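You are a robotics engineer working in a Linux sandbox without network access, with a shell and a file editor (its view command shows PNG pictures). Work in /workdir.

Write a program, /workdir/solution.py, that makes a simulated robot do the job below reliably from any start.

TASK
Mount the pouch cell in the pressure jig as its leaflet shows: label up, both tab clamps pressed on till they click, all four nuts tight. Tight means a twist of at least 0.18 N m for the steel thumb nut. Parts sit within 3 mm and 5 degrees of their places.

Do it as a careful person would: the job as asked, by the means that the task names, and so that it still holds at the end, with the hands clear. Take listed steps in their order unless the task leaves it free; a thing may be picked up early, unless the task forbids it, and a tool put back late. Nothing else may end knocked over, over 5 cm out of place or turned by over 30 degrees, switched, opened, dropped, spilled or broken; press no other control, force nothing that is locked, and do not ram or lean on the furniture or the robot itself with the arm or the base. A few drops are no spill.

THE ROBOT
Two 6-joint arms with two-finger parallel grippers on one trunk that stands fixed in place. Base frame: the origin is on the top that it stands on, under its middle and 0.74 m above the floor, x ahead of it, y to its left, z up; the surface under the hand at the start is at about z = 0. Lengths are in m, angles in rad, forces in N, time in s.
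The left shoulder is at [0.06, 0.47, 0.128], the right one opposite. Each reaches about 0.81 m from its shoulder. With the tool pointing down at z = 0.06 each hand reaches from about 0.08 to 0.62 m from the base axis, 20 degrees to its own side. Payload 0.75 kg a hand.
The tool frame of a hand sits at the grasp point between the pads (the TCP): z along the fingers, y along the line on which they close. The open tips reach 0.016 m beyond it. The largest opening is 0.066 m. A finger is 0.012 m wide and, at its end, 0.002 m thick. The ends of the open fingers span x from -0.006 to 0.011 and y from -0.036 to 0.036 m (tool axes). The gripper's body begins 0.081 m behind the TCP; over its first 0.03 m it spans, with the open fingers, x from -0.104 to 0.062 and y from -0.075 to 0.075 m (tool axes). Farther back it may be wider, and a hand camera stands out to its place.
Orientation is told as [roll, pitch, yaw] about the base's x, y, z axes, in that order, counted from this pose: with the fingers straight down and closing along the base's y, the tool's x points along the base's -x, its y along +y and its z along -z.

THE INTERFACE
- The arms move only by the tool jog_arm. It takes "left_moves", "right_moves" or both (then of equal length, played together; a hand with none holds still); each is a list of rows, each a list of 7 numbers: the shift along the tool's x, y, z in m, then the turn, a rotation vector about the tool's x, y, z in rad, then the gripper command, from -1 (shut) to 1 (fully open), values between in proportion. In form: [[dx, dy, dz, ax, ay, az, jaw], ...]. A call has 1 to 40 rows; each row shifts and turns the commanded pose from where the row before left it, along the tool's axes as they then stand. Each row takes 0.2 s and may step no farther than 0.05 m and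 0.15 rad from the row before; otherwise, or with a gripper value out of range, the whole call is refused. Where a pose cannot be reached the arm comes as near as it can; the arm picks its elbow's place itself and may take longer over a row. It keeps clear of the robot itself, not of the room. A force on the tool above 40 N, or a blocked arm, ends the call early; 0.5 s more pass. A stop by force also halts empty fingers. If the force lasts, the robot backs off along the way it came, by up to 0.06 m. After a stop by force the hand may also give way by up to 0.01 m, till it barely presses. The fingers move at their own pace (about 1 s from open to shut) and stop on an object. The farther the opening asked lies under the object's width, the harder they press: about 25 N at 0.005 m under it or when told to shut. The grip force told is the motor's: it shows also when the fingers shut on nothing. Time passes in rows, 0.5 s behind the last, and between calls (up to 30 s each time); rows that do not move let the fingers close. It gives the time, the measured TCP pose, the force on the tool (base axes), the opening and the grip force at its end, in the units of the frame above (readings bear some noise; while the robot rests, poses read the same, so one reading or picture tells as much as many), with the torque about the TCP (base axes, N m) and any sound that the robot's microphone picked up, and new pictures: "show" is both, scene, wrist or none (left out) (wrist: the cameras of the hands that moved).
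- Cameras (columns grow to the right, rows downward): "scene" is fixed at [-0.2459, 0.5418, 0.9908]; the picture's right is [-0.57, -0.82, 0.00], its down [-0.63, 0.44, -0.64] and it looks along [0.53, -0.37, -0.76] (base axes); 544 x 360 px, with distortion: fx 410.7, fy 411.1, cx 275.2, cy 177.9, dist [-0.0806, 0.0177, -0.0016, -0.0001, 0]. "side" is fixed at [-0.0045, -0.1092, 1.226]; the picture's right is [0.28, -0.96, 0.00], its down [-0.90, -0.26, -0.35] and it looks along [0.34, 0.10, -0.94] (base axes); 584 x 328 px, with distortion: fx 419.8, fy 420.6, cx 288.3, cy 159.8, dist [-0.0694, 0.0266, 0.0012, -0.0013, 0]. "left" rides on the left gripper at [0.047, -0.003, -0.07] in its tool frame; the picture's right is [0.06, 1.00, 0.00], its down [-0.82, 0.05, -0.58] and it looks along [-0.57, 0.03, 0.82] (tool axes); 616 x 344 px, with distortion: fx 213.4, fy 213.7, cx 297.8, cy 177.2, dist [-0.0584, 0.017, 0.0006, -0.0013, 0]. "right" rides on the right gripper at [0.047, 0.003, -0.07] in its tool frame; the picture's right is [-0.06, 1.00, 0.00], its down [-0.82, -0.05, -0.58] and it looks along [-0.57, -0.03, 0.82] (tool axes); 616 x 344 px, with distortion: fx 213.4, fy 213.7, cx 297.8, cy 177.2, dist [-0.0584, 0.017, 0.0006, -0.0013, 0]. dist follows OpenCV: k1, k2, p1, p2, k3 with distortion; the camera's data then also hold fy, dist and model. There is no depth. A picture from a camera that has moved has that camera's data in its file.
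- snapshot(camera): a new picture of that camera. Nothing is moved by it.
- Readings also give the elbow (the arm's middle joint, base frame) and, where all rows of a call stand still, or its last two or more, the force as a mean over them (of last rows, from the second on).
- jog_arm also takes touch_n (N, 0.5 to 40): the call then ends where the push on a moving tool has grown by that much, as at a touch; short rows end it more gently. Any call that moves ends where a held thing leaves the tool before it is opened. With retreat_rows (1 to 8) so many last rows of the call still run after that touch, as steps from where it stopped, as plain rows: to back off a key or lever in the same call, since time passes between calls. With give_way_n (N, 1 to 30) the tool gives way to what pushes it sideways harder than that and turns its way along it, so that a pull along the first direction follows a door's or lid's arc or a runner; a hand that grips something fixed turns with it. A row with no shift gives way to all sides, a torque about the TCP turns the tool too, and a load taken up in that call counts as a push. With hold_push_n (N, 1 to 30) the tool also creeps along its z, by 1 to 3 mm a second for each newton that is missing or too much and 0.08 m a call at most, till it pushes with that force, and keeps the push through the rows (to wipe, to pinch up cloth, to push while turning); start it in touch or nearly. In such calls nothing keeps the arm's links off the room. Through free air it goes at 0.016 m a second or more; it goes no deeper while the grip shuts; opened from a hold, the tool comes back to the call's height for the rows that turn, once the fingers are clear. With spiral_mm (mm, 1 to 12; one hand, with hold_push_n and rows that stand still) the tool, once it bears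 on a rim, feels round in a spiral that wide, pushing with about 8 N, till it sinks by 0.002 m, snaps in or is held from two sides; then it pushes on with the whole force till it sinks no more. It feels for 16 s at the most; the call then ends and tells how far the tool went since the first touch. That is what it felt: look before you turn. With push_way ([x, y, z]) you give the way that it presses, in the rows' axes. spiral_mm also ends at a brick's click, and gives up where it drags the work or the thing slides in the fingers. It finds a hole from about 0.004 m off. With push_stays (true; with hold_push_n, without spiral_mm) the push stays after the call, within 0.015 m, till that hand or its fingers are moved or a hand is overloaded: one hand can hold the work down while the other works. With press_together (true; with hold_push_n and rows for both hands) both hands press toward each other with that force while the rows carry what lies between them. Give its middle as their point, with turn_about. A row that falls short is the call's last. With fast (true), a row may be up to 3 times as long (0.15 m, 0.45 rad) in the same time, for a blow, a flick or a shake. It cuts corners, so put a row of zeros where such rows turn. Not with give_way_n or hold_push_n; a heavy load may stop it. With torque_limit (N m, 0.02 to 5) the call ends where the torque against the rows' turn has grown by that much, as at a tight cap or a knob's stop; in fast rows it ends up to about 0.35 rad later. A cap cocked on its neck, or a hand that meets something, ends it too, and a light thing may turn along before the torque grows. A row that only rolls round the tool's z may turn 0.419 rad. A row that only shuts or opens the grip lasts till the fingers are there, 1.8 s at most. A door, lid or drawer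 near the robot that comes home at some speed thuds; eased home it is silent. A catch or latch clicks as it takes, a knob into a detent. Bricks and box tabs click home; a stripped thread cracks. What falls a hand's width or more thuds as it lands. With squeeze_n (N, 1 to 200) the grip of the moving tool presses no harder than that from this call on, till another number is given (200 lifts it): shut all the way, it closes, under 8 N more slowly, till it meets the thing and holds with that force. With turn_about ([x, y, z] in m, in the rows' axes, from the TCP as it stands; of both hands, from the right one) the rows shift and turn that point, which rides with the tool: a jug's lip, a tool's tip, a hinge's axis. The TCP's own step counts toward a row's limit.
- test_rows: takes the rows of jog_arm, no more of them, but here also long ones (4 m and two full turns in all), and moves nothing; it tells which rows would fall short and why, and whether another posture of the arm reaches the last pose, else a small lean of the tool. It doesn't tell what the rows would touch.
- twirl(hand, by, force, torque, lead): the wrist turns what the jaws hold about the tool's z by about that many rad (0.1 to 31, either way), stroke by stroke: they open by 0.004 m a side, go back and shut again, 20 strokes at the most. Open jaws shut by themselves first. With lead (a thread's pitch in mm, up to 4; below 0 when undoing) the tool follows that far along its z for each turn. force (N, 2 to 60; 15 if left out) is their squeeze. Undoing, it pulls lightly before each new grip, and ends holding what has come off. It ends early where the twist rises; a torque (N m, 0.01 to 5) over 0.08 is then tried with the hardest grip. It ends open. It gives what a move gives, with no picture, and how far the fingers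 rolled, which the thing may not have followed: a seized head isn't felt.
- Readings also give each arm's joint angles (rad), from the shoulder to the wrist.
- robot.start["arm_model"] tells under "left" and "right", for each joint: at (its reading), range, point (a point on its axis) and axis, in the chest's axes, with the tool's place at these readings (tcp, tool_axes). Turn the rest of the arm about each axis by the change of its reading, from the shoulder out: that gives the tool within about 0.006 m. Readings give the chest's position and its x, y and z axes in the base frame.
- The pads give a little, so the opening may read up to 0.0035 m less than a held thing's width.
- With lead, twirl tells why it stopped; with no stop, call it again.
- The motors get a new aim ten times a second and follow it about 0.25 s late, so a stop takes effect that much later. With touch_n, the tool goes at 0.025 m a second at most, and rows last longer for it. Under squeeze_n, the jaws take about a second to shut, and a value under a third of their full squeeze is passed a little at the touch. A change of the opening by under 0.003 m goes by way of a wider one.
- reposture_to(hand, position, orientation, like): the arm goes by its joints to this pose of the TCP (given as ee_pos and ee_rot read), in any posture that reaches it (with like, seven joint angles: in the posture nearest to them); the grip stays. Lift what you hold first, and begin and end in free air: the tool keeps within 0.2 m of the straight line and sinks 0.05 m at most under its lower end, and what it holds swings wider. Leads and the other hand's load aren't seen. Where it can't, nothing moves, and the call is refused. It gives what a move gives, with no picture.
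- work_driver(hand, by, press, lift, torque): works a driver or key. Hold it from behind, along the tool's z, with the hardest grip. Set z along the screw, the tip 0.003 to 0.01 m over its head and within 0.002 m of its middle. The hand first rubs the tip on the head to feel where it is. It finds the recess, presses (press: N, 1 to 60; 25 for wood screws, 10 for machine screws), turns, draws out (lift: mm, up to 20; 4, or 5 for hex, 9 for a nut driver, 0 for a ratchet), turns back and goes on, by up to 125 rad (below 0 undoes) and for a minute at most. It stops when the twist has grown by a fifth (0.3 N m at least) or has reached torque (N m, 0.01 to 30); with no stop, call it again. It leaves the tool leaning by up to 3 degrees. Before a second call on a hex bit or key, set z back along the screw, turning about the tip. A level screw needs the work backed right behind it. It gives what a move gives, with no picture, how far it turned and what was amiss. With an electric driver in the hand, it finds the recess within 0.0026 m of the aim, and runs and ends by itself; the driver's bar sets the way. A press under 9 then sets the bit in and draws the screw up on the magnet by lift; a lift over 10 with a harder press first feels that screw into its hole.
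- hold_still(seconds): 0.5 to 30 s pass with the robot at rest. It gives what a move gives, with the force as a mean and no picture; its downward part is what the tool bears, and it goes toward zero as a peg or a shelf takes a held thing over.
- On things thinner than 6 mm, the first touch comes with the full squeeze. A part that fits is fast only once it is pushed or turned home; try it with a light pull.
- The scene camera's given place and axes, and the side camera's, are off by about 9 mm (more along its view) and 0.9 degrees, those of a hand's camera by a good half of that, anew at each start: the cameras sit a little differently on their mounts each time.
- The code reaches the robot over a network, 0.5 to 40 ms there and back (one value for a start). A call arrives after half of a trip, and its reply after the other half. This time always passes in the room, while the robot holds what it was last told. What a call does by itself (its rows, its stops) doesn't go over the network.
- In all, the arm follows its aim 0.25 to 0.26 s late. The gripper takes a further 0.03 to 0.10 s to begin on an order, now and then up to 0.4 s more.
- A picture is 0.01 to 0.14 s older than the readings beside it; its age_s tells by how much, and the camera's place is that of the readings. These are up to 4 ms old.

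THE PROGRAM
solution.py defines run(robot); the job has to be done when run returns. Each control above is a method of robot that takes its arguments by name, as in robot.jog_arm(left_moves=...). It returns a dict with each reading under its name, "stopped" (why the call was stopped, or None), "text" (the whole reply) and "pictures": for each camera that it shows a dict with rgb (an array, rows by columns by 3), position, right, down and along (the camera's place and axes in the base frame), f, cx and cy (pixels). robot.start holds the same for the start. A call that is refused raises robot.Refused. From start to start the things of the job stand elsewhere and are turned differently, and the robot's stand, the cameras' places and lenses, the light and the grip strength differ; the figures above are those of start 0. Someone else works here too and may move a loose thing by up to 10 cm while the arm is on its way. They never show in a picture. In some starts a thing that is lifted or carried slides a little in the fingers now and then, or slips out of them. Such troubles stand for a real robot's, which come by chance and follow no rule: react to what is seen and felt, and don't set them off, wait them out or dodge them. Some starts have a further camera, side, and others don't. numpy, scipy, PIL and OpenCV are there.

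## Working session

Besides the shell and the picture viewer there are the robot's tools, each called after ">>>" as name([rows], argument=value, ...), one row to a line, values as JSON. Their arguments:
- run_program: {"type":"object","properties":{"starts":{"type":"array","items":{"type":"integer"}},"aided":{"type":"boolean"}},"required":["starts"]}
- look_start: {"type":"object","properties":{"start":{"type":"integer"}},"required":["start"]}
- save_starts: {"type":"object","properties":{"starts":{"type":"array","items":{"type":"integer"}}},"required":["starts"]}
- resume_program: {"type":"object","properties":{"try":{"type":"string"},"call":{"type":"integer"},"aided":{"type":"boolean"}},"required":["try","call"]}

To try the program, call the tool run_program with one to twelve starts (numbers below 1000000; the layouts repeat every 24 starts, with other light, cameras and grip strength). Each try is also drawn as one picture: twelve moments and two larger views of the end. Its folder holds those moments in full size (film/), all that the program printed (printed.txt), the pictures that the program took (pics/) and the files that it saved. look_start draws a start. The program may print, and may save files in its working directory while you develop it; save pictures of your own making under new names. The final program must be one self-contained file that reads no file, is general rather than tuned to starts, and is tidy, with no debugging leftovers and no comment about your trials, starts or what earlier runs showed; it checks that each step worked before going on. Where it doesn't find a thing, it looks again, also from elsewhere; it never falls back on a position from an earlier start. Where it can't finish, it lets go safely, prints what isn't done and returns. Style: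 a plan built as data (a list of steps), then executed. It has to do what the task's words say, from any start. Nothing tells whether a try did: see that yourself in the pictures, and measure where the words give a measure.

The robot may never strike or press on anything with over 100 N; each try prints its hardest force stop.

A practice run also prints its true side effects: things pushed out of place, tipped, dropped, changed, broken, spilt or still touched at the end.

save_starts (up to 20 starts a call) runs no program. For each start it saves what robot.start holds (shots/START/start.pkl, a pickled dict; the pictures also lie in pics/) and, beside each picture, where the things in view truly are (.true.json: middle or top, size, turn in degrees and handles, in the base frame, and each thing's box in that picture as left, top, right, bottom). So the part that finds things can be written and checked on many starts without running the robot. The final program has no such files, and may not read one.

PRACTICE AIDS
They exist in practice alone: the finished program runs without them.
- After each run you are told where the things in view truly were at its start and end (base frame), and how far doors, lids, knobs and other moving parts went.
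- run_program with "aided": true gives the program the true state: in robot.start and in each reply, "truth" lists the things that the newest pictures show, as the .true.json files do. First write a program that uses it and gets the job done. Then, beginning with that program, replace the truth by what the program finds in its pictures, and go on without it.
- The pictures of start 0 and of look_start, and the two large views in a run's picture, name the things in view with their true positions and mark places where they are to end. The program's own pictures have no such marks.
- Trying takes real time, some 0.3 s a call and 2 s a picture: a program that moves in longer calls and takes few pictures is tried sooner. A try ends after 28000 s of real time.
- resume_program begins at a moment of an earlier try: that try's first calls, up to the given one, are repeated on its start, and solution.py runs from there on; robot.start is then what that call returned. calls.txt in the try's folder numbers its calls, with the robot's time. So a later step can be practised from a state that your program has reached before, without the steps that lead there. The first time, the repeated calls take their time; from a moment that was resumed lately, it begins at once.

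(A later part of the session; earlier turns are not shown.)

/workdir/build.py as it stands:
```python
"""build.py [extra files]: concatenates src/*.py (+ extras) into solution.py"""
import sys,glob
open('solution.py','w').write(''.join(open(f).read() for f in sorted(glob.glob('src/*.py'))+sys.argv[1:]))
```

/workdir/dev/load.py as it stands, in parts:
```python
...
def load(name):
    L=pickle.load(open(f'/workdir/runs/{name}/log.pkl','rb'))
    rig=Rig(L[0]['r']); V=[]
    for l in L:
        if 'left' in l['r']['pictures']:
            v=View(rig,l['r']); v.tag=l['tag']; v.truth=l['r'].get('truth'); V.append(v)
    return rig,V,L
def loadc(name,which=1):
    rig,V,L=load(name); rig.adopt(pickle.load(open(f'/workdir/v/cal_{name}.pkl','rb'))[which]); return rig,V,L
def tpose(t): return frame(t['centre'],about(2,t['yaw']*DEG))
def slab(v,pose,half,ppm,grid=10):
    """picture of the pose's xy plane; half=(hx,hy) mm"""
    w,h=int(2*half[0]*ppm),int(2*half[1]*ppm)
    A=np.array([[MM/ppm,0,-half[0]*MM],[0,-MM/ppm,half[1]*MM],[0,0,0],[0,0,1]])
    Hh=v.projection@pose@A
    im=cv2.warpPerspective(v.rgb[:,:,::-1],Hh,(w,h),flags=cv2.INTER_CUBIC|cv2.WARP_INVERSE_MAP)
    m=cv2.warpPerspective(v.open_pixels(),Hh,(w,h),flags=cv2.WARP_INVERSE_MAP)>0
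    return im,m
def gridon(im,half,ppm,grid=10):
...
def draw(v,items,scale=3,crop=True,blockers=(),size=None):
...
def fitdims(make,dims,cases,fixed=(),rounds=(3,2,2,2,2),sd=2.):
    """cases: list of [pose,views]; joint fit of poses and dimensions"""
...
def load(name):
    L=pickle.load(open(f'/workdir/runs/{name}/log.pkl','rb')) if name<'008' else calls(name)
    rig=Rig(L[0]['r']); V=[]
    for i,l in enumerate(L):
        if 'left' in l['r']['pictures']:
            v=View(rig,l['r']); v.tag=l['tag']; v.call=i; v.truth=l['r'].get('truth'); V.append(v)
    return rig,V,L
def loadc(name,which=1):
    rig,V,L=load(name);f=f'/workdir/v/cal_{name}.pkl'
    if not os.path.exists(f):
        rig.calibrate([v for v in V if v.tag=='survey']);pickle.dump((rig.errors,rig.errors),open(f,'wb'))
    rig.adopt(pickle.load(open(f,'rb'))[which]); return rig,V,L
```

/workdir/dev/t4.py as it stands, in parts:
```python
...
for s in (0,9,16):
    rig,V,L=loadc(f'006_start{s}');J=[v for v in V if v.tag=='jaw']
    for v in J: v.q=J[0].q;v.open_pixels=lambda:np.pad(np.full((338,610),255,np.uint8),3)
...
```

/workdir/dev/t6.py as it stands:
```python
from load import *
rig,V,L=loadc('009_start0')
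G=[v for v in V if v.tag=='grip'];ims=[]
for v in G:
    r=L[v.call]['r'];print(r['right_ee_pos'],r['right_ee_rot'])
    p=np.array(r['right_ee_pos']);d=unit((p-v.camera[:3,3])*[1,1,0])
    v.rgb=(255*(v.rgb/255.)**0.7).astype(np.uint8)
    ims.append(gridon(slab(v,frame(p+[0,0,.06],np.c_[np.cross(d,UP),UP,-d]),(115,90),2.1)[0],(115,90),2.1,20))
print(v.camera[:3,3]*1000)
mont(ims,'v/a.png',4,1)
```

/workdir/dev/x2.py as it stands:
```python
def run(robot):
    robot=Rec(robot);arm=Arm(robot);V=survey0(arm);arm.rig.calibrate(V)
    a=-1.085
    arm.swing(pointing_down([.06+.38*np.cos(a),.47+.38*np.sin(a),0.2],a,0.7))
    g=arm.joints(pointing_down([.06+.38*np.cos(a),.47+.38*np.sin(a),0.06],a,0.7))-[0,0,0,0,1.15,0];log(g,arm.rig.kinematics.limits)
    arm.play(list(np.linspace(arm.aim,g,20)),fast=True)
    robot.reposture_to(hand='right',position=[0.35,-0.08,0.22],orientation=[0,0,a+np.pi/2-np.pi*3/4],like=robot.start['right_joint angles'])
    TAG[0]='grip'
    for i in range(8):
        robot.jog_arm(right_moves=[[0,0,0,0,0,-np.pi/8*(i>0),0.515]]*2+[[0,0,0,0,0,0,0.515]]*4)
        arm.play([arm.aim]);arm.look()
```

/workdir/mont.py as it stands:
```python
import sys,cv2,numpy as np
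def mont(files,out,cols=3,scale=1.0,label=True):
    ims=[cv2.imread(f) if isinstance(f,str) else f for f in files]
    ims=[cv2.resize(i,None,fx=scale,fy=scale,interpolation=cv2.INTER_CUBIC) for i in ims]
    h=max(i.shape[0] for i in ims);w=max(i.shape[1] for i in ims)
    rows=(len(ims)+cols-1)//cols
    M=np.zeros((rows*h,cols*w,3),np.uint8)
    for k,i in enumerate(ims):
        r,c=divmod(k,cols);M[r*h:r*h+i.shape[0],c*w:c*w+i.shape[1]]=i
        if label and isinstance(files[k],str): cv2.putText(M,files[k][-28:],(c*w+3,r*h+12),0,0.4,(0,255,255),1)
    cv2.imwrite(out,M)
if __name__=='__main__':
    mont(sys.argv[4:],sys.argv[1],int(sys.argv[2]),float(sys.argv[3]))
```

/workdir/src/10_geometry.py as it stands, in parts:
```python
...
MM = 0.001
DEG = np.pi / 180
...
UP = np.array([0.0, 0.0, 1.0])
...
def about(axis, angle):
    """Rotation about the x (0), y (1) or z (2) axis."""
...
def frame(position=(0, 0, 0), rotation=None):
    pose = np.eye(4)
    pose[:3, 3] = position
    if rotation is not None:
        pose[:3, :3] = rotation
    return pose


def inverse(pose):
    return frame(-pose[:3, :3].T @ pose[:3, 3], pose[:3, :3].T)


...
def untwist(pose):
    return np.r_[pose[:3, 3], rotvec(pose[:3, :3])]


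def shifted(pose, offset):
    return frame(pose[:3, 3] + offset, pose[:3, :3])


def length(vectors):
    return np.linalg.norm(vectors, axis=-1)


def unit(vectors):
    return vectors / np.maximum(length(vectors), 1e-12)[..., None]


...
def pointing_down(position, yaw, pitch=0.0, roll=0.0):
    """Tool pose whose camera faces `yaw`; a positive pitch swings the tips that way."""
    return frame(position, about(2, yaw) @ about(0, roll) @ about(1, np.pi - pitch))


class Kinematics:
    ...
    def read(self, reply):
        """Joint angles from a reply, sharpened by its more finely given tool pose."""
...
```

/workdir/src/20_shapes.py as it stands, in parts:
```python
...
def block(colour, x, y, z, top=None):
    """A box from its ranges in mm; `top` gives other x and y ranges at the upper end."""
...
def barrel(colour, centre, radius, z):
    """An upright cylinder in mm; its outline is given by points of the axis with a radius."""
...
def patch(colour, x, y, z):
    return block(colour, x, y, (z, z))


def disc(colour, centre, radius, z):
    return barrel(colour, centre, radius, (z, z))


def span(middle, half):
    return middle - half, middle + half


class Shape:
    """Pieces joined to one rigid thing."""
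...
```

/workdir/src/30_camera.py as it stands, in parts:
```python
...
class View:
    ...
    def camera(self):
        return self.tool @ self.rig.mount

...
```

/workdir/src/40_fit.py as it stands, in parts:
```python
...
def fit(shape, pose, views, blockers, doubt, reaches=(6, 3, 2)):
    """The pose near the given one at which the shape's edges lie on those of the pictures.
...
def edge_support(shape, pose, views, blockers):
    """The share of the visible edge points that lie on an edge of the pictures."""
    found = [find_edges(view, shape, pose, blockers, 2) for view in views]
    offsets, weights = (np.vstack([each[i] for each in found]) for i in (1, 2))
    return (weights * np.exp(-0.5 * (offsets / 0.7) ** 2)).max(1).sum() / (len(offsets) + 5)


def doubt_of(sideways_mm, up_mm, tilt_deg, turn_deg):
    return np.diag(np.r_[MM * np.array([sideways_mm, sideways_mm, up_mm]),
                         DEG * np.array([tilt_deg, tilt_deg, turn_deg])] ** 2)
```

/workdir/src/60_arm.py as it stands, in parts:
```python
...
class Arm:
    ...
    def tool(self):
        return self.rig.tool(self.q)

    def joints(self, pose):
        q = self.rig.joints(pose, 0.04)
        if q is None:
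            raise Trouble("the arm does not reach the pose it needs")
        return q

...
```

>>> run_program(starts=[0], aided=true)

```text
start 0: the program crashed; ended at 34 s after 29 calls; force stops 0; side effects: none; picture: runs/010_start0/film.png
truly, at the start (base frame, m): jig base middle [0.307, 0.212, 0.056], turned 14.0 degrees; silicone pad middle [0.108, 0.233, 0.004], turned -144.0 degrees; silicone pad middle [0.156, 0.364, 0.004], turned -3.0 degrees; pouch cell middle [0.4, 0.422, 0.011], turned -37.0 degrees; pressure plate middle [0.475, 0.28, 0.02], turned -90.0 degrees; black top plate middle [0.475, 0.12, 0.021], turned -90.0 degrees; blue spring middle [0.336, 0.089, 0.021], turned -14.0 degrees; blue spring middle [0.174, 0.188, 0.015], turned -28.0 degrees; blue spring middle [0.274, 0.09, 0.021], turned -112.0 degrees; blue spring middle [0.419, -0.055, 0.021], turned -92.0 degrees; black tab clamp middle [0.535, 0.018, 0.016], turned 38.0 degrees; red tab clamp middle [0.299, 0.422, 0.016], turned -95.0 degrees; steel thumb nut middle [0.071, 0.107, 0.007], turned 79.0 degrees; steel thumb nut middle [0.134, 0.13, 0.007], turned 98.0 degrees; steel thumb nut middle [0.117, -0.058, 0.007], turned 43.0 degrees; steel thumb nut middle [0.505, -0.058, 0.013], turned 144.0 degrees
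truly, at the end (base frame, m): jig base middle [0.307, 0.212, 0.056], turned 14.0 degrees; silicone pad middle [0.108, 0.233, 0.004], turned -144.0 degrees; silicone pad middle [0.156, 0.364, 0.004], turned -3.0 degrees; pouch cell middle [0.4, 0.422, 0.011], turned -37.0 degrees; pressure plate middle [0.475, 0.28, 0.02], turned -90.0 degrees; black top plate middle [0.475, 0.12, 0.021], turned -90.0 degrees; blue spring middle [0.336, 0.089, 0.021], turned -14.0 degrees; blue spring middle [0.174, 0.188, 0.015], turned -28.0 degrees; blue spring middle [0.274, 0.09, 0.021], turned -112.0 degrees; blue spring middle [0.419, -0.055, 0.021], turned -92.0 degrees; black tab clamp middle [0.535, 0.018, 0.016], turned 38.0 degrees; red tab clamp middle [0.299, 0.422, 0.016], turned -95.0 degrees; steel thumb nut middle [0.071, 0.107, 0.007], turned 79.0 degrees; steel thumb nut middle [0.134, 0.13, 0.007], turned 98.0 degrees; steel thumb nut middle [0.117, -0.058, 0.007], turned 43.0 degrees; steel thumb nut middle [0.505, -0.058, 0.013], turned 144.0 degrees
Traceback (most recent call last):
  File "solution.py", line 617, in run
    g=arm.joints(pointing_down([.06+.38*np.cos(a),.47+.38*np.sin(a),0.06],a,0.7))-[0,0,0,0,1.15,0];log(g,arm.rig.kinematics.limits)
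      ~~~~~~~~~~^^^^^^^^^^^^^^^^^^^^^^^^^^^^^^^^^^^^^^^^^^^^^^^^^^^^^^^^^^^^^^^^^
  File "solution.py", line 554, in joints
    raise Trouble("the arm does not reach the pose it needs")
<run_path>.Trouble: the arm does not reach the pose it needs
```

```bash
cd /workdir && python - <<'EOF'
import sys;sys.path.insert(0,'dev')
from load import *
rig,V,L=load('009_start0');a=-1.085
print(rig.kinematics.limits.T*10)
q=rig.joints(pointing_down([.06+.25*np.cos(a),.47+.25*np.sin(a),0.02],a,0))-[0,0,0,0,1.85,0]
print(q*1000,rig.tool(q)[:3,3]*1000)
q0=rig.joints(pointing_down([.06+.38*np.cos(a),.47+.38*np.sin(a),0.2],a,0.7))
print([int(rig.tool(x)[2,3]*1000) for x in np.linspace(q0,q,8)])
import re
s=open('dev/x2.py').read()
s=re.sub(r"    g=arm.joints.*\n",f"    g=np.array({[float(x) for x in q]})\n",s)
open('dev/x2.py','w').write(s)
EOF
python build.py dev/rec.py dev/x2.py
```

```text
[[-30.5 -18.2   0.3 -30.5 -18.3 -30.5]
 [ 30.5  12.2  31.1  30.5  22.   30.5]]
[ 1084.8   -72.9  2428.1     0.  -1063.6    -0.2] [266.4  79.2 274.8]
[200, 203, 209, 219, 231, 245, 260, 274]
```

>>> run_program(starts=[0], aided=true)

```text
start 0: the program ran to its end; ended at 63 s after 55 calls; force stops 0; side effects: none; picture: runs/011_start0/film.png
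truly, at the start (base frame, m): jig base middle [0.307, 0.212, 0.056], turned 14.0 degrees; silicone pad middle [0.108, 0.233, 0.004], turned -144.0 degrees; silicone pad middle [0.156, 0.364, 0.004], turned -3.0 degrees; pouch cell middle [0.4, 0.422, 0.011], turned -37.0 degrees; pressure plate middle [0.475, 0.28, 0.02], turned -90.0 degrees; black top plate middle [0.475, 0.12, 0.021], turned -90.0 degrees; blue spring middle [0.336, 0.089, 0.021], turned -14.0 degrees; blue spring middle [0.174, 0.188, 0.015], turned -28.0 degrees; blue spring middle [0.274, 0.09, 0.021], turned -112.0 degrees; blue spring middle [0.419, -0.055, 0.021], turned -92.0 degrees; black tab clamp middle [0.535, 0.018, 0.016], turned 38.0 degrees; red tab clamp middle [0.299, 0.422, 0.016], turned -95.0 degrees; steel thumb nut middle [0.071, 0.107, 0.007], turned 79.0 degrees; steel thumb nut middle [0.134, 0.13, 0.007], turned 98.0 degrees; steel thumb nut middle [0.117, -0.058, 0.007], turned 43.0 degrees; steel thumb nut middle [0.505, -0.058, 0.013], turned 144.0 degrees
truly, at the end (base frame, m): jig base middle [0.307, 0.212, 0.056], turned 14.0 degrees; silicone pad middle [0.108, 0.233, 0.004], turned -144.0 degrees; silicone pad middle [0.156, 0.364, 0.004], turned -3.0 degrees; pouch cell middle [0.4, 0.422, 0.011], turned -37.0 degrees; pressure plate middle [0.475, 0.28, 0.02], turned -90.0 degrees; black top plate middle [0.475, 0.12, 0.021], turned -90.0 degrees; blue spring middle [0.336, 0.089, 0.021], turned -14.0 degrees; blue spring middle [0.174, 0.188, 0.015], turned -28.0 degrees; blue spring middle [0.274, 0.09, 0.021], turned -112.0 degrees; blue spring middle [0.419, -0.055, 0.021], turned -92.0 degrees; black tab clamp middle [0.535, 0.018, 0.016], turned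 38.0 degrees; red tab clamp middle [0.299, 0.422, 0.016], turned -95.0 degrees; steel thumb nut middle [0.071, 0.107, 0.007], turned 79.0 degrees; steel thumb nut middle [0.134, 0.13, 0.007], turned 98.0 degrees; steel thumb nut middle [0.117, -0.058, 0.007], turned 43.0 degrees; steel thumb nut middle [0.505, -0.058, 0.013], turned 144.0 degrees
```

```bash
cd /workdir && sed -i s/009_/011_/ dev/t6.py && OMP_NUM_THREADS=1 python dev/t6.py
```

```text
[0.3495, -0.0801, 0.2132] [-0.005, -0.02, -1.871]
[0.3497, -0.0801, 0.2135] [-0.016, -0.011, -1.089]
[0.3496, -0.0799, 0.2133] [-0.019, 0.005, -0.3]
[0.3496, -0.0799, 0.213] [-0.01, 0.017, 0.48]
[0.3499, -0.0804, 0.2127] [0.004, 0.019, 1.271]
[0.3499, -0.0803, 0.2127] [0.017, 0.011, 2.052]
[0.35, -0.0803, 0.2127] [0.019, -0.005, 2.838]
[0.3499, -0.0799, 0.2135] [0.011, -0.018, -2.66]
[240.9 123.5 213.5]
```

View /workdir/v/a.png

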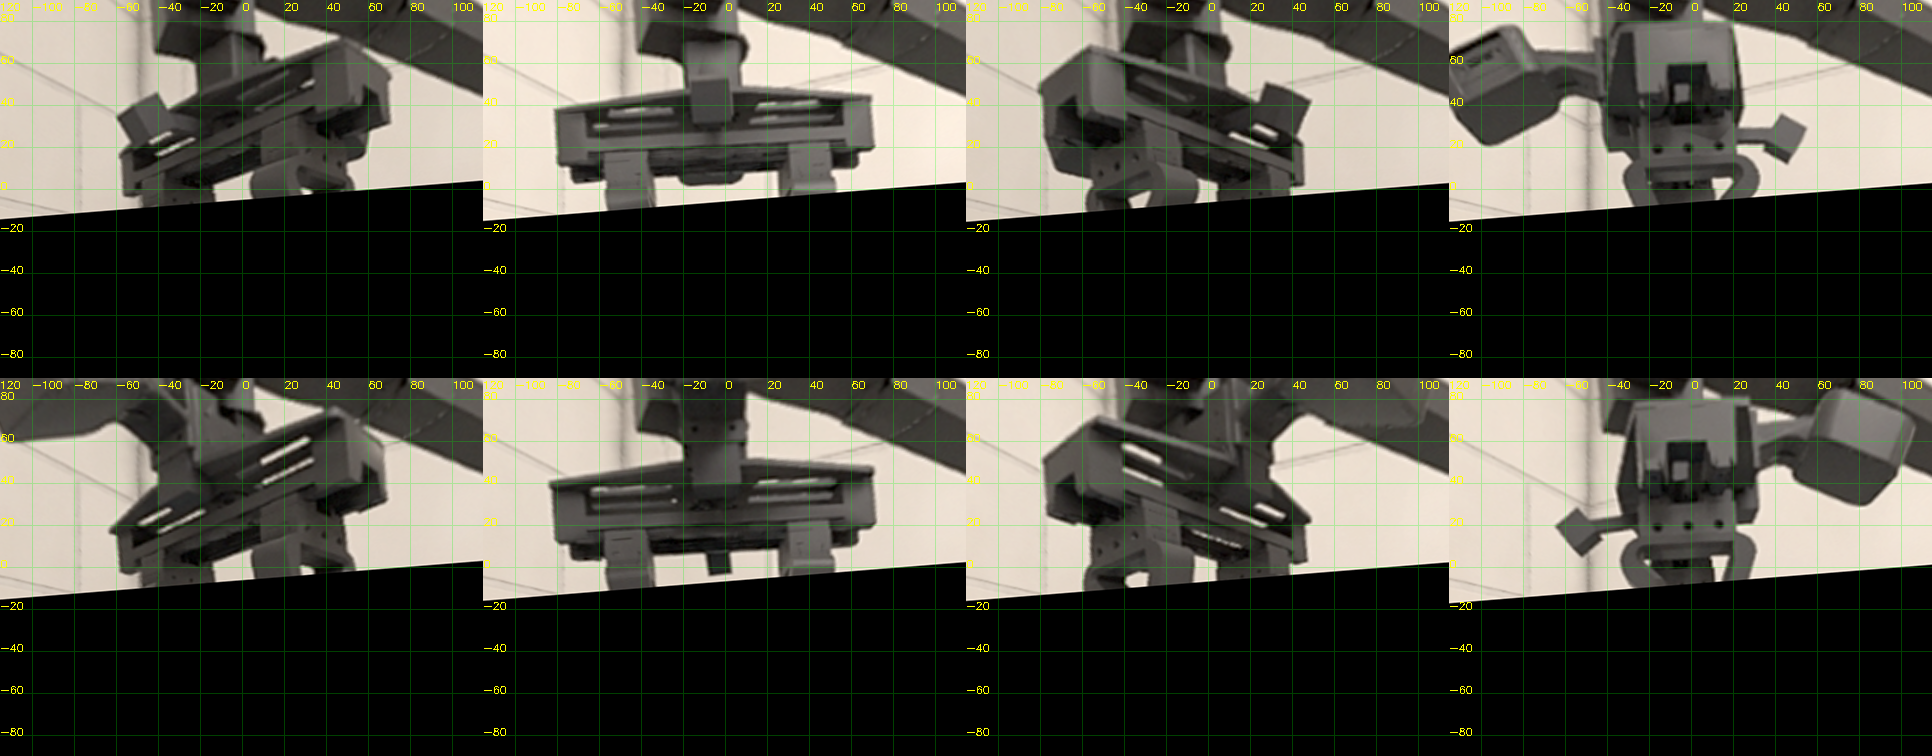

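```bash
cd /workdir && sed -i 's/position=\[0.35,-0.08,0.22\]/position=[0.36,-0.10,0.20]/; s/    arm.play(list(np.linspace(arm.aim,g,20)),fast=True)/    g=g+[0,-0.0,-0.12,0,0.68,0];arm.play(list(np.linspace(arm.aim,g,20)),fast=True)/' dev/x2.py && python build.py dev/rec.py dev/x2.py && python - <<'EOF'
import sys;sys.path.insert(0,'dev')
from load import *
rig,V,L=load('009_start0')
T=rig.tool(np.array([1.0848,-.0729,2.4281-.12,0,-1.0636+.68,0]));print(T[:3,3]*1000,(T@rig.mount)[:3]*1000)
EOF
```

```text
[277.5  58.2 191.3] [[ 875.  -109.   471.6  237.4]
 [ 480.6  311.4 -819.8  128. ]
 [ -57.5  944.   324.8  165.3]]
```

>>> run_program(starts=[0], aided=true)

```text
start 0: the program ran to its end; ended at 61 s after 55 calls; force stops 0; side effects: none; picture: runs/012_start0/film.png
truly, at the start (base frame, m): jig base middle [0.307, 0.212, 0.056], turned 14.0 degrees; silicone pad middle [0.108, 0.233, 0.004], turned -144.0 degrees; silicone pad middle [0.156, 0.364, 0.004], turned -3.0 degrees; pouch cell middle [0.4, 0.422, 0.011], turned -37.0 degrees; pressure plate middle [0.475, 0.28, 0.02], turned -90.0 degrees; black top plate middle [0.475, 0.12, 0.021], turned -90.0 degrees; blue spring middle [0.336, 0.089, 0.021], turned -14.0 degrees; blue spring middle [0.174, 0.188, 0.015], turned -28.0 degrees; blue spring middle [0.274, 0.09, 0.021], turned -112.0 degrees; blue spring middle [0.419, -0.055, 0.021], turned -92.0 degrees; black tab clamp middle [0.535, 0.018, 0.016], turned 38.0 degrees; red tab clamp middle [0.299, 0.422, 0.016], turned -95.0 degrees; steel thumb nut middle [0.071, 0.107, 0.007], turned 79.0 degrees; steel thumb nut middle [0.134, 0.13, 0.007], turned 98.0 degrees; steel thumb nut middle [0.117, -0.058, 0.007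], turned 43.0 degrees; steel thumb nut middle [0.505, -0.058, 0.013], turned 144.0 degrees
truly, at the end (base frame, m): jig base middle [0.307, 0.212, 0.056], turned 14.0 degrees; silicone pad middle [0.108, 0.233, 0.004], turned -144.0 degrees; silicone pad middle [0.156, 0.364, 0.004], turned -3.0 degrees; pouch cell middle [0.4, 0.422, 0.011], turned -37.0 degrees; pressure plate middle [0.475, 0.28, 0.02], turned -90.0 degrees; black top plate middle [0.475, 0.12, 0.021], turned -90.0 degrees; blue spring middle [0.336, 0.089, 0.021], turned -14.0 degrees; blue spring middle [0.174, 0.188, 0.015], turned -28.0 degrees; blue spring middle [0.274, 0.09, 0.021], turned -112.0 degrees; blue spring middle [0.419, -0.055, 0.021], turned -92.0 degrees; black tab clamp middle [0.535, 0.018, 0.016], turned 38.0 degrees; red tab clamp middle [0.299, 0.422, 0.016], turned -95.0 degrees; steel thumb nut middle [0.071, 0.107, 0.007], turned 79.0 degrees; steel thumb nut middle [0.134, 0.13, 0.007], turned 98.0 degrees; steel thumb nut middle [0.117, -0.058, 0.007], turned 43.0 degrees; steel thumb nut middle [0.505, -0.058, 0.013], turned 144.0 degrees
```

```bash
cd /workdir && cat > dev/t6.py <<'EOF'
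from load import *
rig,V,L=loadc('012_start0')
G=[v for v in V if v.tag=='grip'];ims=[]
for v in G[1::2]:
    r=L[v.call]['r']
    p=np.array(r['right_ee_pos']);d=unit((p-v.camera[:3,3])*[1,1,0])
    v.rgb=(255*(v.rgb/255.)**0.7).astype(np.uint8)
    ims.append(gridon(slab(v,frame(p+[0,0,.06]-.007*np.cross(d,UP),np.c_[np.cross(d,UP),UP,-d]),(115,90),3.5)[0],(115,90),3.5,10))
print(v.camera[:3,3]*1000,p)
mont(ims,'v/a.png',2,1)
EOF
OMP_NUM_THREADS=1 python dev/t6.py
```

```text
[241.5 125.4 165.7] [ 0.4 -0.1  0.2]
```

View /workdir/v/a.png

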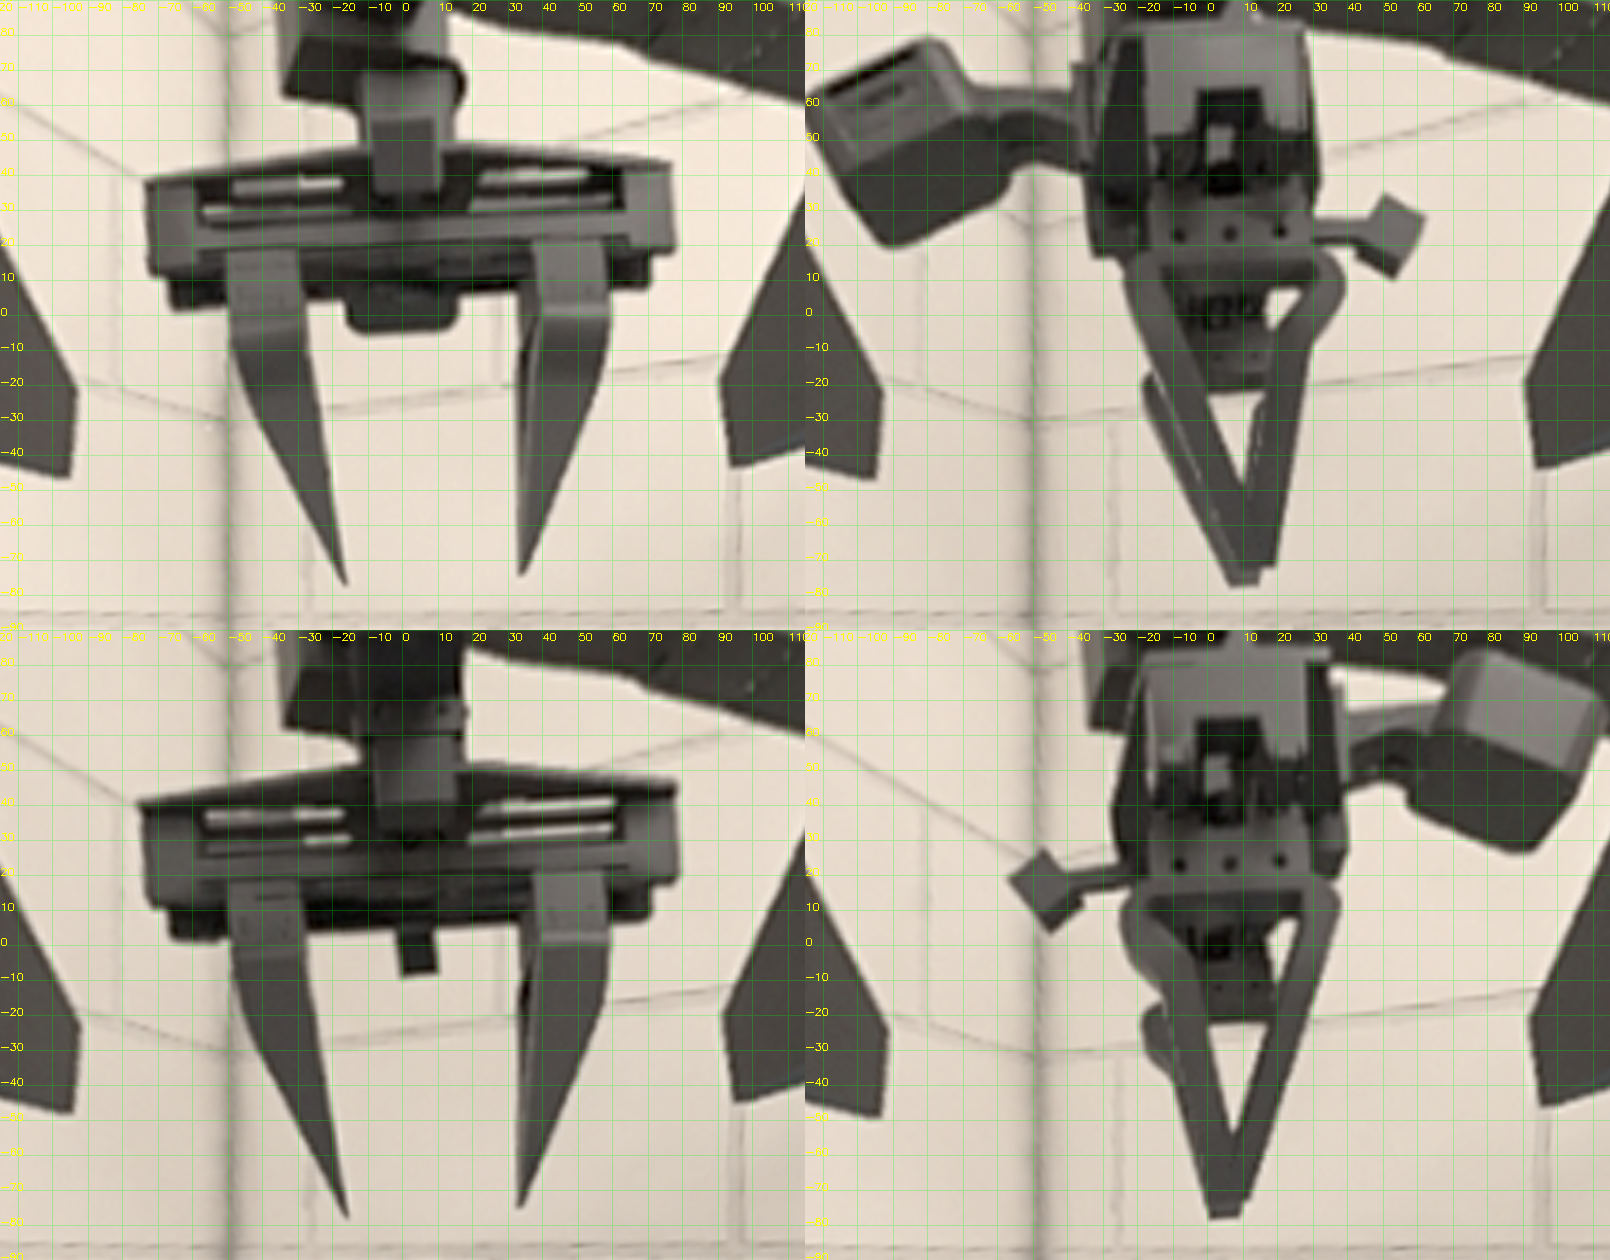

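```bash
cd /workdir && cat > src/25_parts.py <<'EOF'


@functools.cache
def fingers(opening_mm):
    """Both fingers in the tool frame."""
    pieces = []
    for side in (-1, 1):
        tip, root = (side * (opening_mm / 2 + np.array(y)) for y in ((0, 1.2), (4.8, 25)))
        pieces += [block("", (-20, 19.3), root, (-38, 15.5), top=((-1, 9), tip)),
                   block("", (-26, 21), root, (-49, -38), top=((-20, 19.3), root)),
                   block("", (-26, 27), root, (-80, -52))]
    return Shape(*pieces)
EOF
cat > dev/t7.py <<'EOF'
from load import *
def jig(bx,by0,by1,bt,px,py,pr,ph,pc,tx,tw,ty0,ty1,th,sy0,sh,bw,b0,b1,bh,sw,s0,s1,sd,mx,my,ml,mw):
    P=[block('metal',(-bx,bx),(by0,by1),(-bt,0))]
    for a in(-1,1):
        for b in(-1,1): P+=[barrel('',(a*px,b*py),pr,(0,ph))]
        P+=[block('',span(a*tx,tw),(ty0,ty1),(0,th)),block('',span(a*tx,tw),(sy0,ty0),(0,sh)),patch('',span(a*tx,bw),(b0,b1),bh),
            patch('',span(a*mx,ml),span(my,mw),0)]
    P+=[patch('',span(mx,mw),span(my,ml),0)]
    return Shape(*P)
D=dict(bx=65,by0=-90,by1=45,bt=10,px=50,py=30,pr=4,ph=78,pc=1,tx=16,tw=9,ty0=-68,ty1=-49,th=10.5,sy0=-80.5,sh=13,bw=7.3,b0=-67.7,b1=-50.5,bh=11.5,sw=6,s0=-77,s1=-72,sd=1,mx=44,my=-69,ml=5,mw=1)
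cases=[];W={}
for s in (9,0,16):
    rig,V,L=loadc(f'006_start{s}');J=[v for v in V if v.tag=='jig']
    t=[t for t in L[0]['r']['truth'] if t['name']=='jig base'][0]
    P=tpose(t);P[2,3]=0.026;P=P@frame((0,.0225,0));sh=jig(**D);S=frame(rig.kinematics.shoulder)
    G=lambda a:S@frame((0,0,0),about(2,a))@inverse(S)
    a=max(np.arange(-.07,.07,.004),key=lambda a:edge_support(sh,G(a)@P,J[::3],[]));W[s]=G(a)
    t0=time.time();P2=fit(sh,G(a)@P,J,[],doubt_of(5,5,3,3));print(s,a,untwist(inverse(G(a)@P)@P2)*1000,time.time()-t0,len(sh.points))
    cases.append([P2,J])
pickle.dump(W,open('v/W.pkl','wb'))
D=fitdims(jig,D,cases,fixed=['pc','sw','s0','s1','sd'])
for P,J in cases: print(P[2]*1000,edge_support(jig(**D),P,J,[]))
P,J=cases[1]
mont([draw(v,[(jig(**D),P)],4,size=640) for v in (J[0],J[3],J[8])],'v/a.png',3,1)
EOF
OMP_NUM_THREADS=1 python dev/t7.py
```

```text
9 0.034000000000000086 [  0.2  -0.4  -0.5   2.5  -5.3 -10. ] 0.2474057674407959 1032
0 0.0020000000000000573 [ 1.2 -1.  -4.3 -5.9  1.2  1.6] 0.23392677307128906 1032
16 0.030000000000000082 [  0.5  -3.3  -2.3   1.3  -4.  -12.4] 0.28986310958862305 1032
bx=64.73(0.02) by0=-89.80(0.04) by1=44.74(0.04) bt=12.95(0.11) px=50.02(0.01) py=30.00(0.01) pr=3.78(0.01) ph=82.62(0.05) tx=16.01(0.02) tw=8.81(0.02) ty0=-69.39(0.04) ty1=-50.58(0.04) th=11.03(0.07) sy0=-80.98(0.04) sh=13.90(0.07) bw=7.09(0.03) b0=-68.24(0.05) b1=-50.79(0.05) bh=12.21(0.06) mx=43.84(0.07) my=-69.87(0.05) ml=5.45(0.10) mw=1.10(0.04)
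[  5.1   8.7 999.9  25.3] 0.6787448513134593
[  -0.9   -0.5 1000.    21.4] 0.7034884610937381
[   3.9    3.9 1000.    23.6] 0.6032601284226256
```

View /workdir/v/a.png

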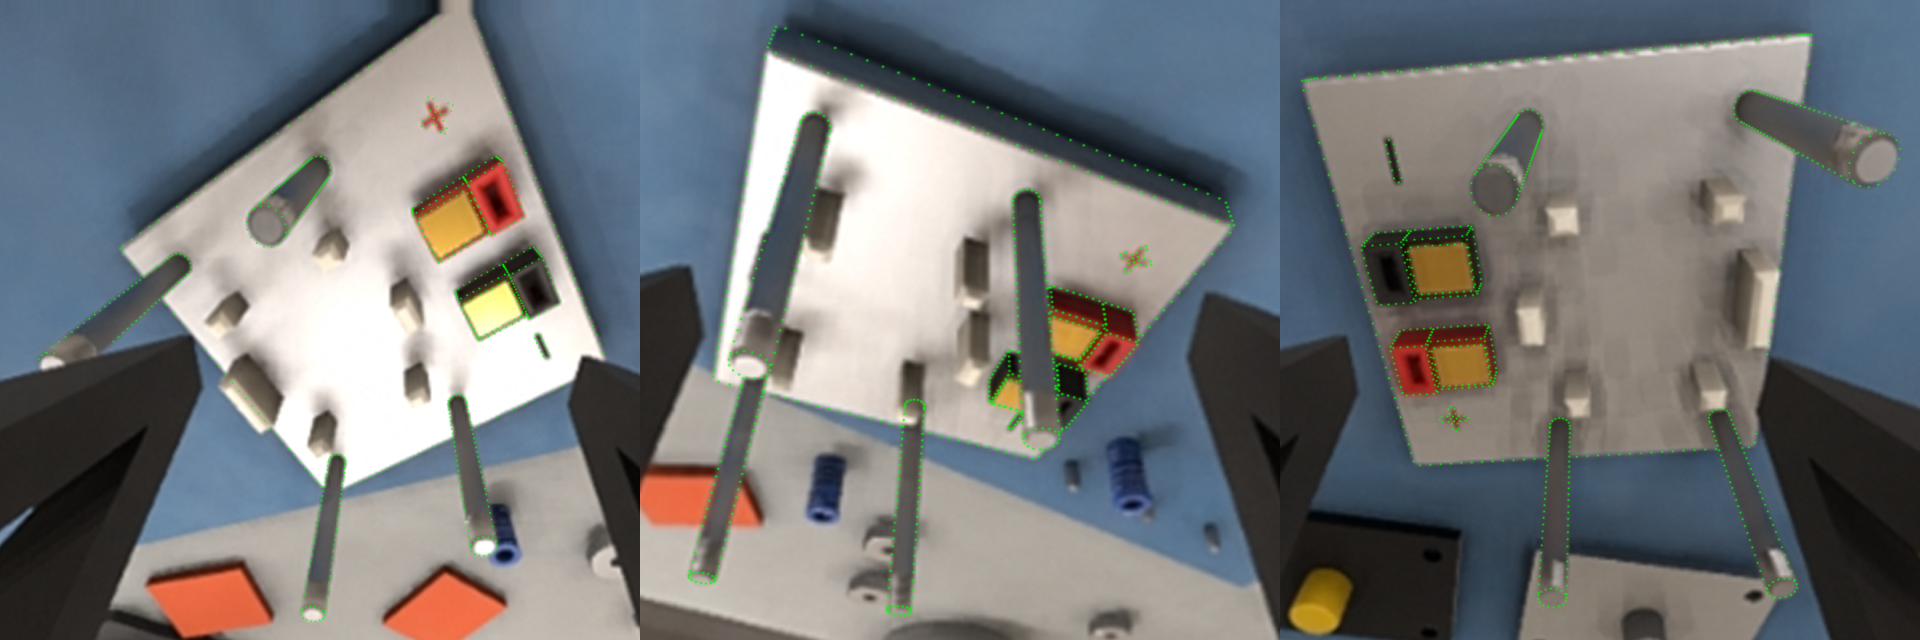

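```bash
cd /workdir && cat > dev/t8.py <<'EOF'
from load import *
W=pickle.load(open('v/W.pkl','rb'))
def pad(x,y,h): return Shape(block('',(-x,x),(-y,y),(0,h)))
def cell(x,y,h,lx,l0,l1,la,tx,tw,t0,tz,sw,s0):
    P=[block('',(-x,x),(-y,y),(0,h)),patch('',(-lx,lx),(l0,l1),h),patch('',(-lx,lx),(l0,la),h)]
    for a in(-1,1): P+=[patch('',span(a*tx,tw),(t0,s0),tz),patch('',span(a*tx,sw),(s0,-y),tz+.3)]
    return Shape(*P)
def plate(x,y,h,hx,hy,hr,kr,kh): return Shape(block('',(-x,x),(-y,y),(0,h)),barrel('',(0,0),kr,(h,kh)),*[disc('',(a*hx,b*hy),hr,h) for a in(-1,1) for b in(-1,1)])
def tube(r,h,b): return Shape(barrel('',(0,0),r,(0,h)),disc('',(0,0),b,h))
def clamp(x,y,h,bx,b0,b1,bz,my,ml,mw): return Shape(block('',(-x,x),(-y,y),(0,h)),block('',(-bx,bx),(b0,b1),(-bz,0)),patch('',(-ml,ml),span(my,mw),h))
K={'silicone pad':(pad,dict(x=25,y=30,h=8),(0,0,-4)),
'pouch cell':(cell,dict(x=25,y=30,h=10,lx=22,l0=-27,l1=27,la=-11,tx=16,tw=5,t0=-66,tz=5,sw=6.5,s0=-36),(0,18,-5)),
'pressure plate':(plate,dict(x=62,y=42,h=6,hx=50,hy=30,hr=5,kr=10.1,kh=27),(0,0,-13.5)),
'black top plate':(plate,dict(x=62,y=42,h=8,hx=50,hy=30,hr=5,kr=11.1,kh=30),(0,0,-15)),
'blue spring':(tube,dict(r=8,h=30,b=4.6),(0,0,-15)),'steel thumb nut':(tube,dict(r=14,h=14,b=4),(0,0,-7)),
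'red tab clamp':(clamp,dict(x=9.3,y=13.3,h=19,bx=5,b0=-11,b1=-8,bz=8,my=-3,ml=4,mw=1),(0,0,-5.5))}
R={s:loadc(f'006_start{s}') for s in (0,9,16)};ims=[]
for name,(mk,D,o) in K.items():
    cases=[]
    for s,(rig,V,L) in R.items():
        J=[v for v in V if v.tag==name]
        if name=='pouch cell':J=J[1:]
        if not J: continue
        c=np.mean([v.tool[:3,3] for v in J],0);sh=mk(**D)
        t=min([t for v in J[::-1] for t in v.truth if t['name']==name],key=lambda t:length(c-t['centre'])*(name!='pouch cell'))
        H=[shifted(W[s]@tpose(t),[0,0,{0:0,9:.003,16:.002}[s]])@frame((0,0,0),about(0,a*t['tilt']*DEG))@frame(np.array(o)*MM) for a in ((1,-1) if t['tilt'] else (0,))]
        H=[fit(sh,P,J,[],doubt_of(3,3,5,3)) for P in H];P=max(H,key=lambda P:edge_support(sh,P,J,[]));cases.append([P,J])
    print(name,end=' ');D=fitdims(mk,D,cases,rounds=(4,3,2,2,2),sd=1.);sh=mk(**D)
    for P,J in cases: print('   ',P[2]*1000,'%.2f'%edge_support(sh,P,J,[]))
    P,J=cases[0];ims+=[draw(v,[(sh,P)],8,size=380) for v in (J[:2] if 'clamp' not in name else J)]
mont(ims,'v/a.png',5,1)
EOF
OMP_NUM_THREADS=1 python dev/t8.py
```

```text
silicone pad x=24.86(0.03) y=29.91(0.05) h=6.86(0.12)
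    [   2.4   -3.4 1000.     0.8] 0.81
    [ -5.3 -11.7 999.9   9. ] 0.82
    [  -5.7    2.3 1000.     1.5] 0.73
pouch cell x=25.26(0.07) y=29.62(0.06) h=8.33(0.20) lx=22.02(0.07) l0=-25.91(0.09) l1=29.63(0.11) la=-9.88(0.14) tx=15.84(0.08) tw=4.30(0.08) t0=-65.70(0.19) tz=3.80(0.23) sw=5.29(0.15) s0=-35.94(0.12)
    [  4.7 -17.5 999.8   6.7] 0.66
    [  -4.1   -5.3 1000.     8.8] 0.57
pressure plate x=62.05(0.04) y=42.02(0.04) h=7.46(0.12) hx=50.08(0.04) hy=30.02(0.04) hr=4.54(0.03) kr=10.84(0.04) kh=26.24(0.15)
    [   1.9    0.9 1000.     5.7] 0.79
    [ -7.  -11.4 999.9  10.5] 0.75
    [   1.8   -2.5 1000.     8. ] 0.70
black top plate x=61.85(0.03) y=41.82(0.03) h=7.23(0.12) hx=50.06(0.05) hy=29.99(0.05) hr=4.59(0.03) kr=10.98(0.03) kh=28.63(0.13)
    [   0.4   -0.5 1000.     6.1] 0.80
    [  6.2  10.5 999.9  11.7] 0.82
    [  -0.1   -6.9 1000.     8.9] 0.73
blue spring r=7.78(0.07) h=28.58(0.30) b=5.47(0.14)
    [-107.1  -69.5  991.8    1.4] 0.40
steel thumb nut r=14.00(0.05) h=12.57(0.23) b=4.11(0.06)
    [-25.5  -3.6 999.7   1.5] 0.61
    [-16.6  10.4 999.8   2.6] 0.48
red tab clamp x=9.06(0.03) y=12.96(0.04) h=16.86(0.10) bx=4.99(0.19) b0=-9.75(0.28) b1=-7.74(0.24) bz=8.37(0.28) my=-2.80(0.09) ml=4.21(0.15) mw=0.00(0.08)
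    [  -0.6 -428.1  903.7   11.9] 0.59
    [   9.9 -427.6  903.9   15.7] 0.54
```

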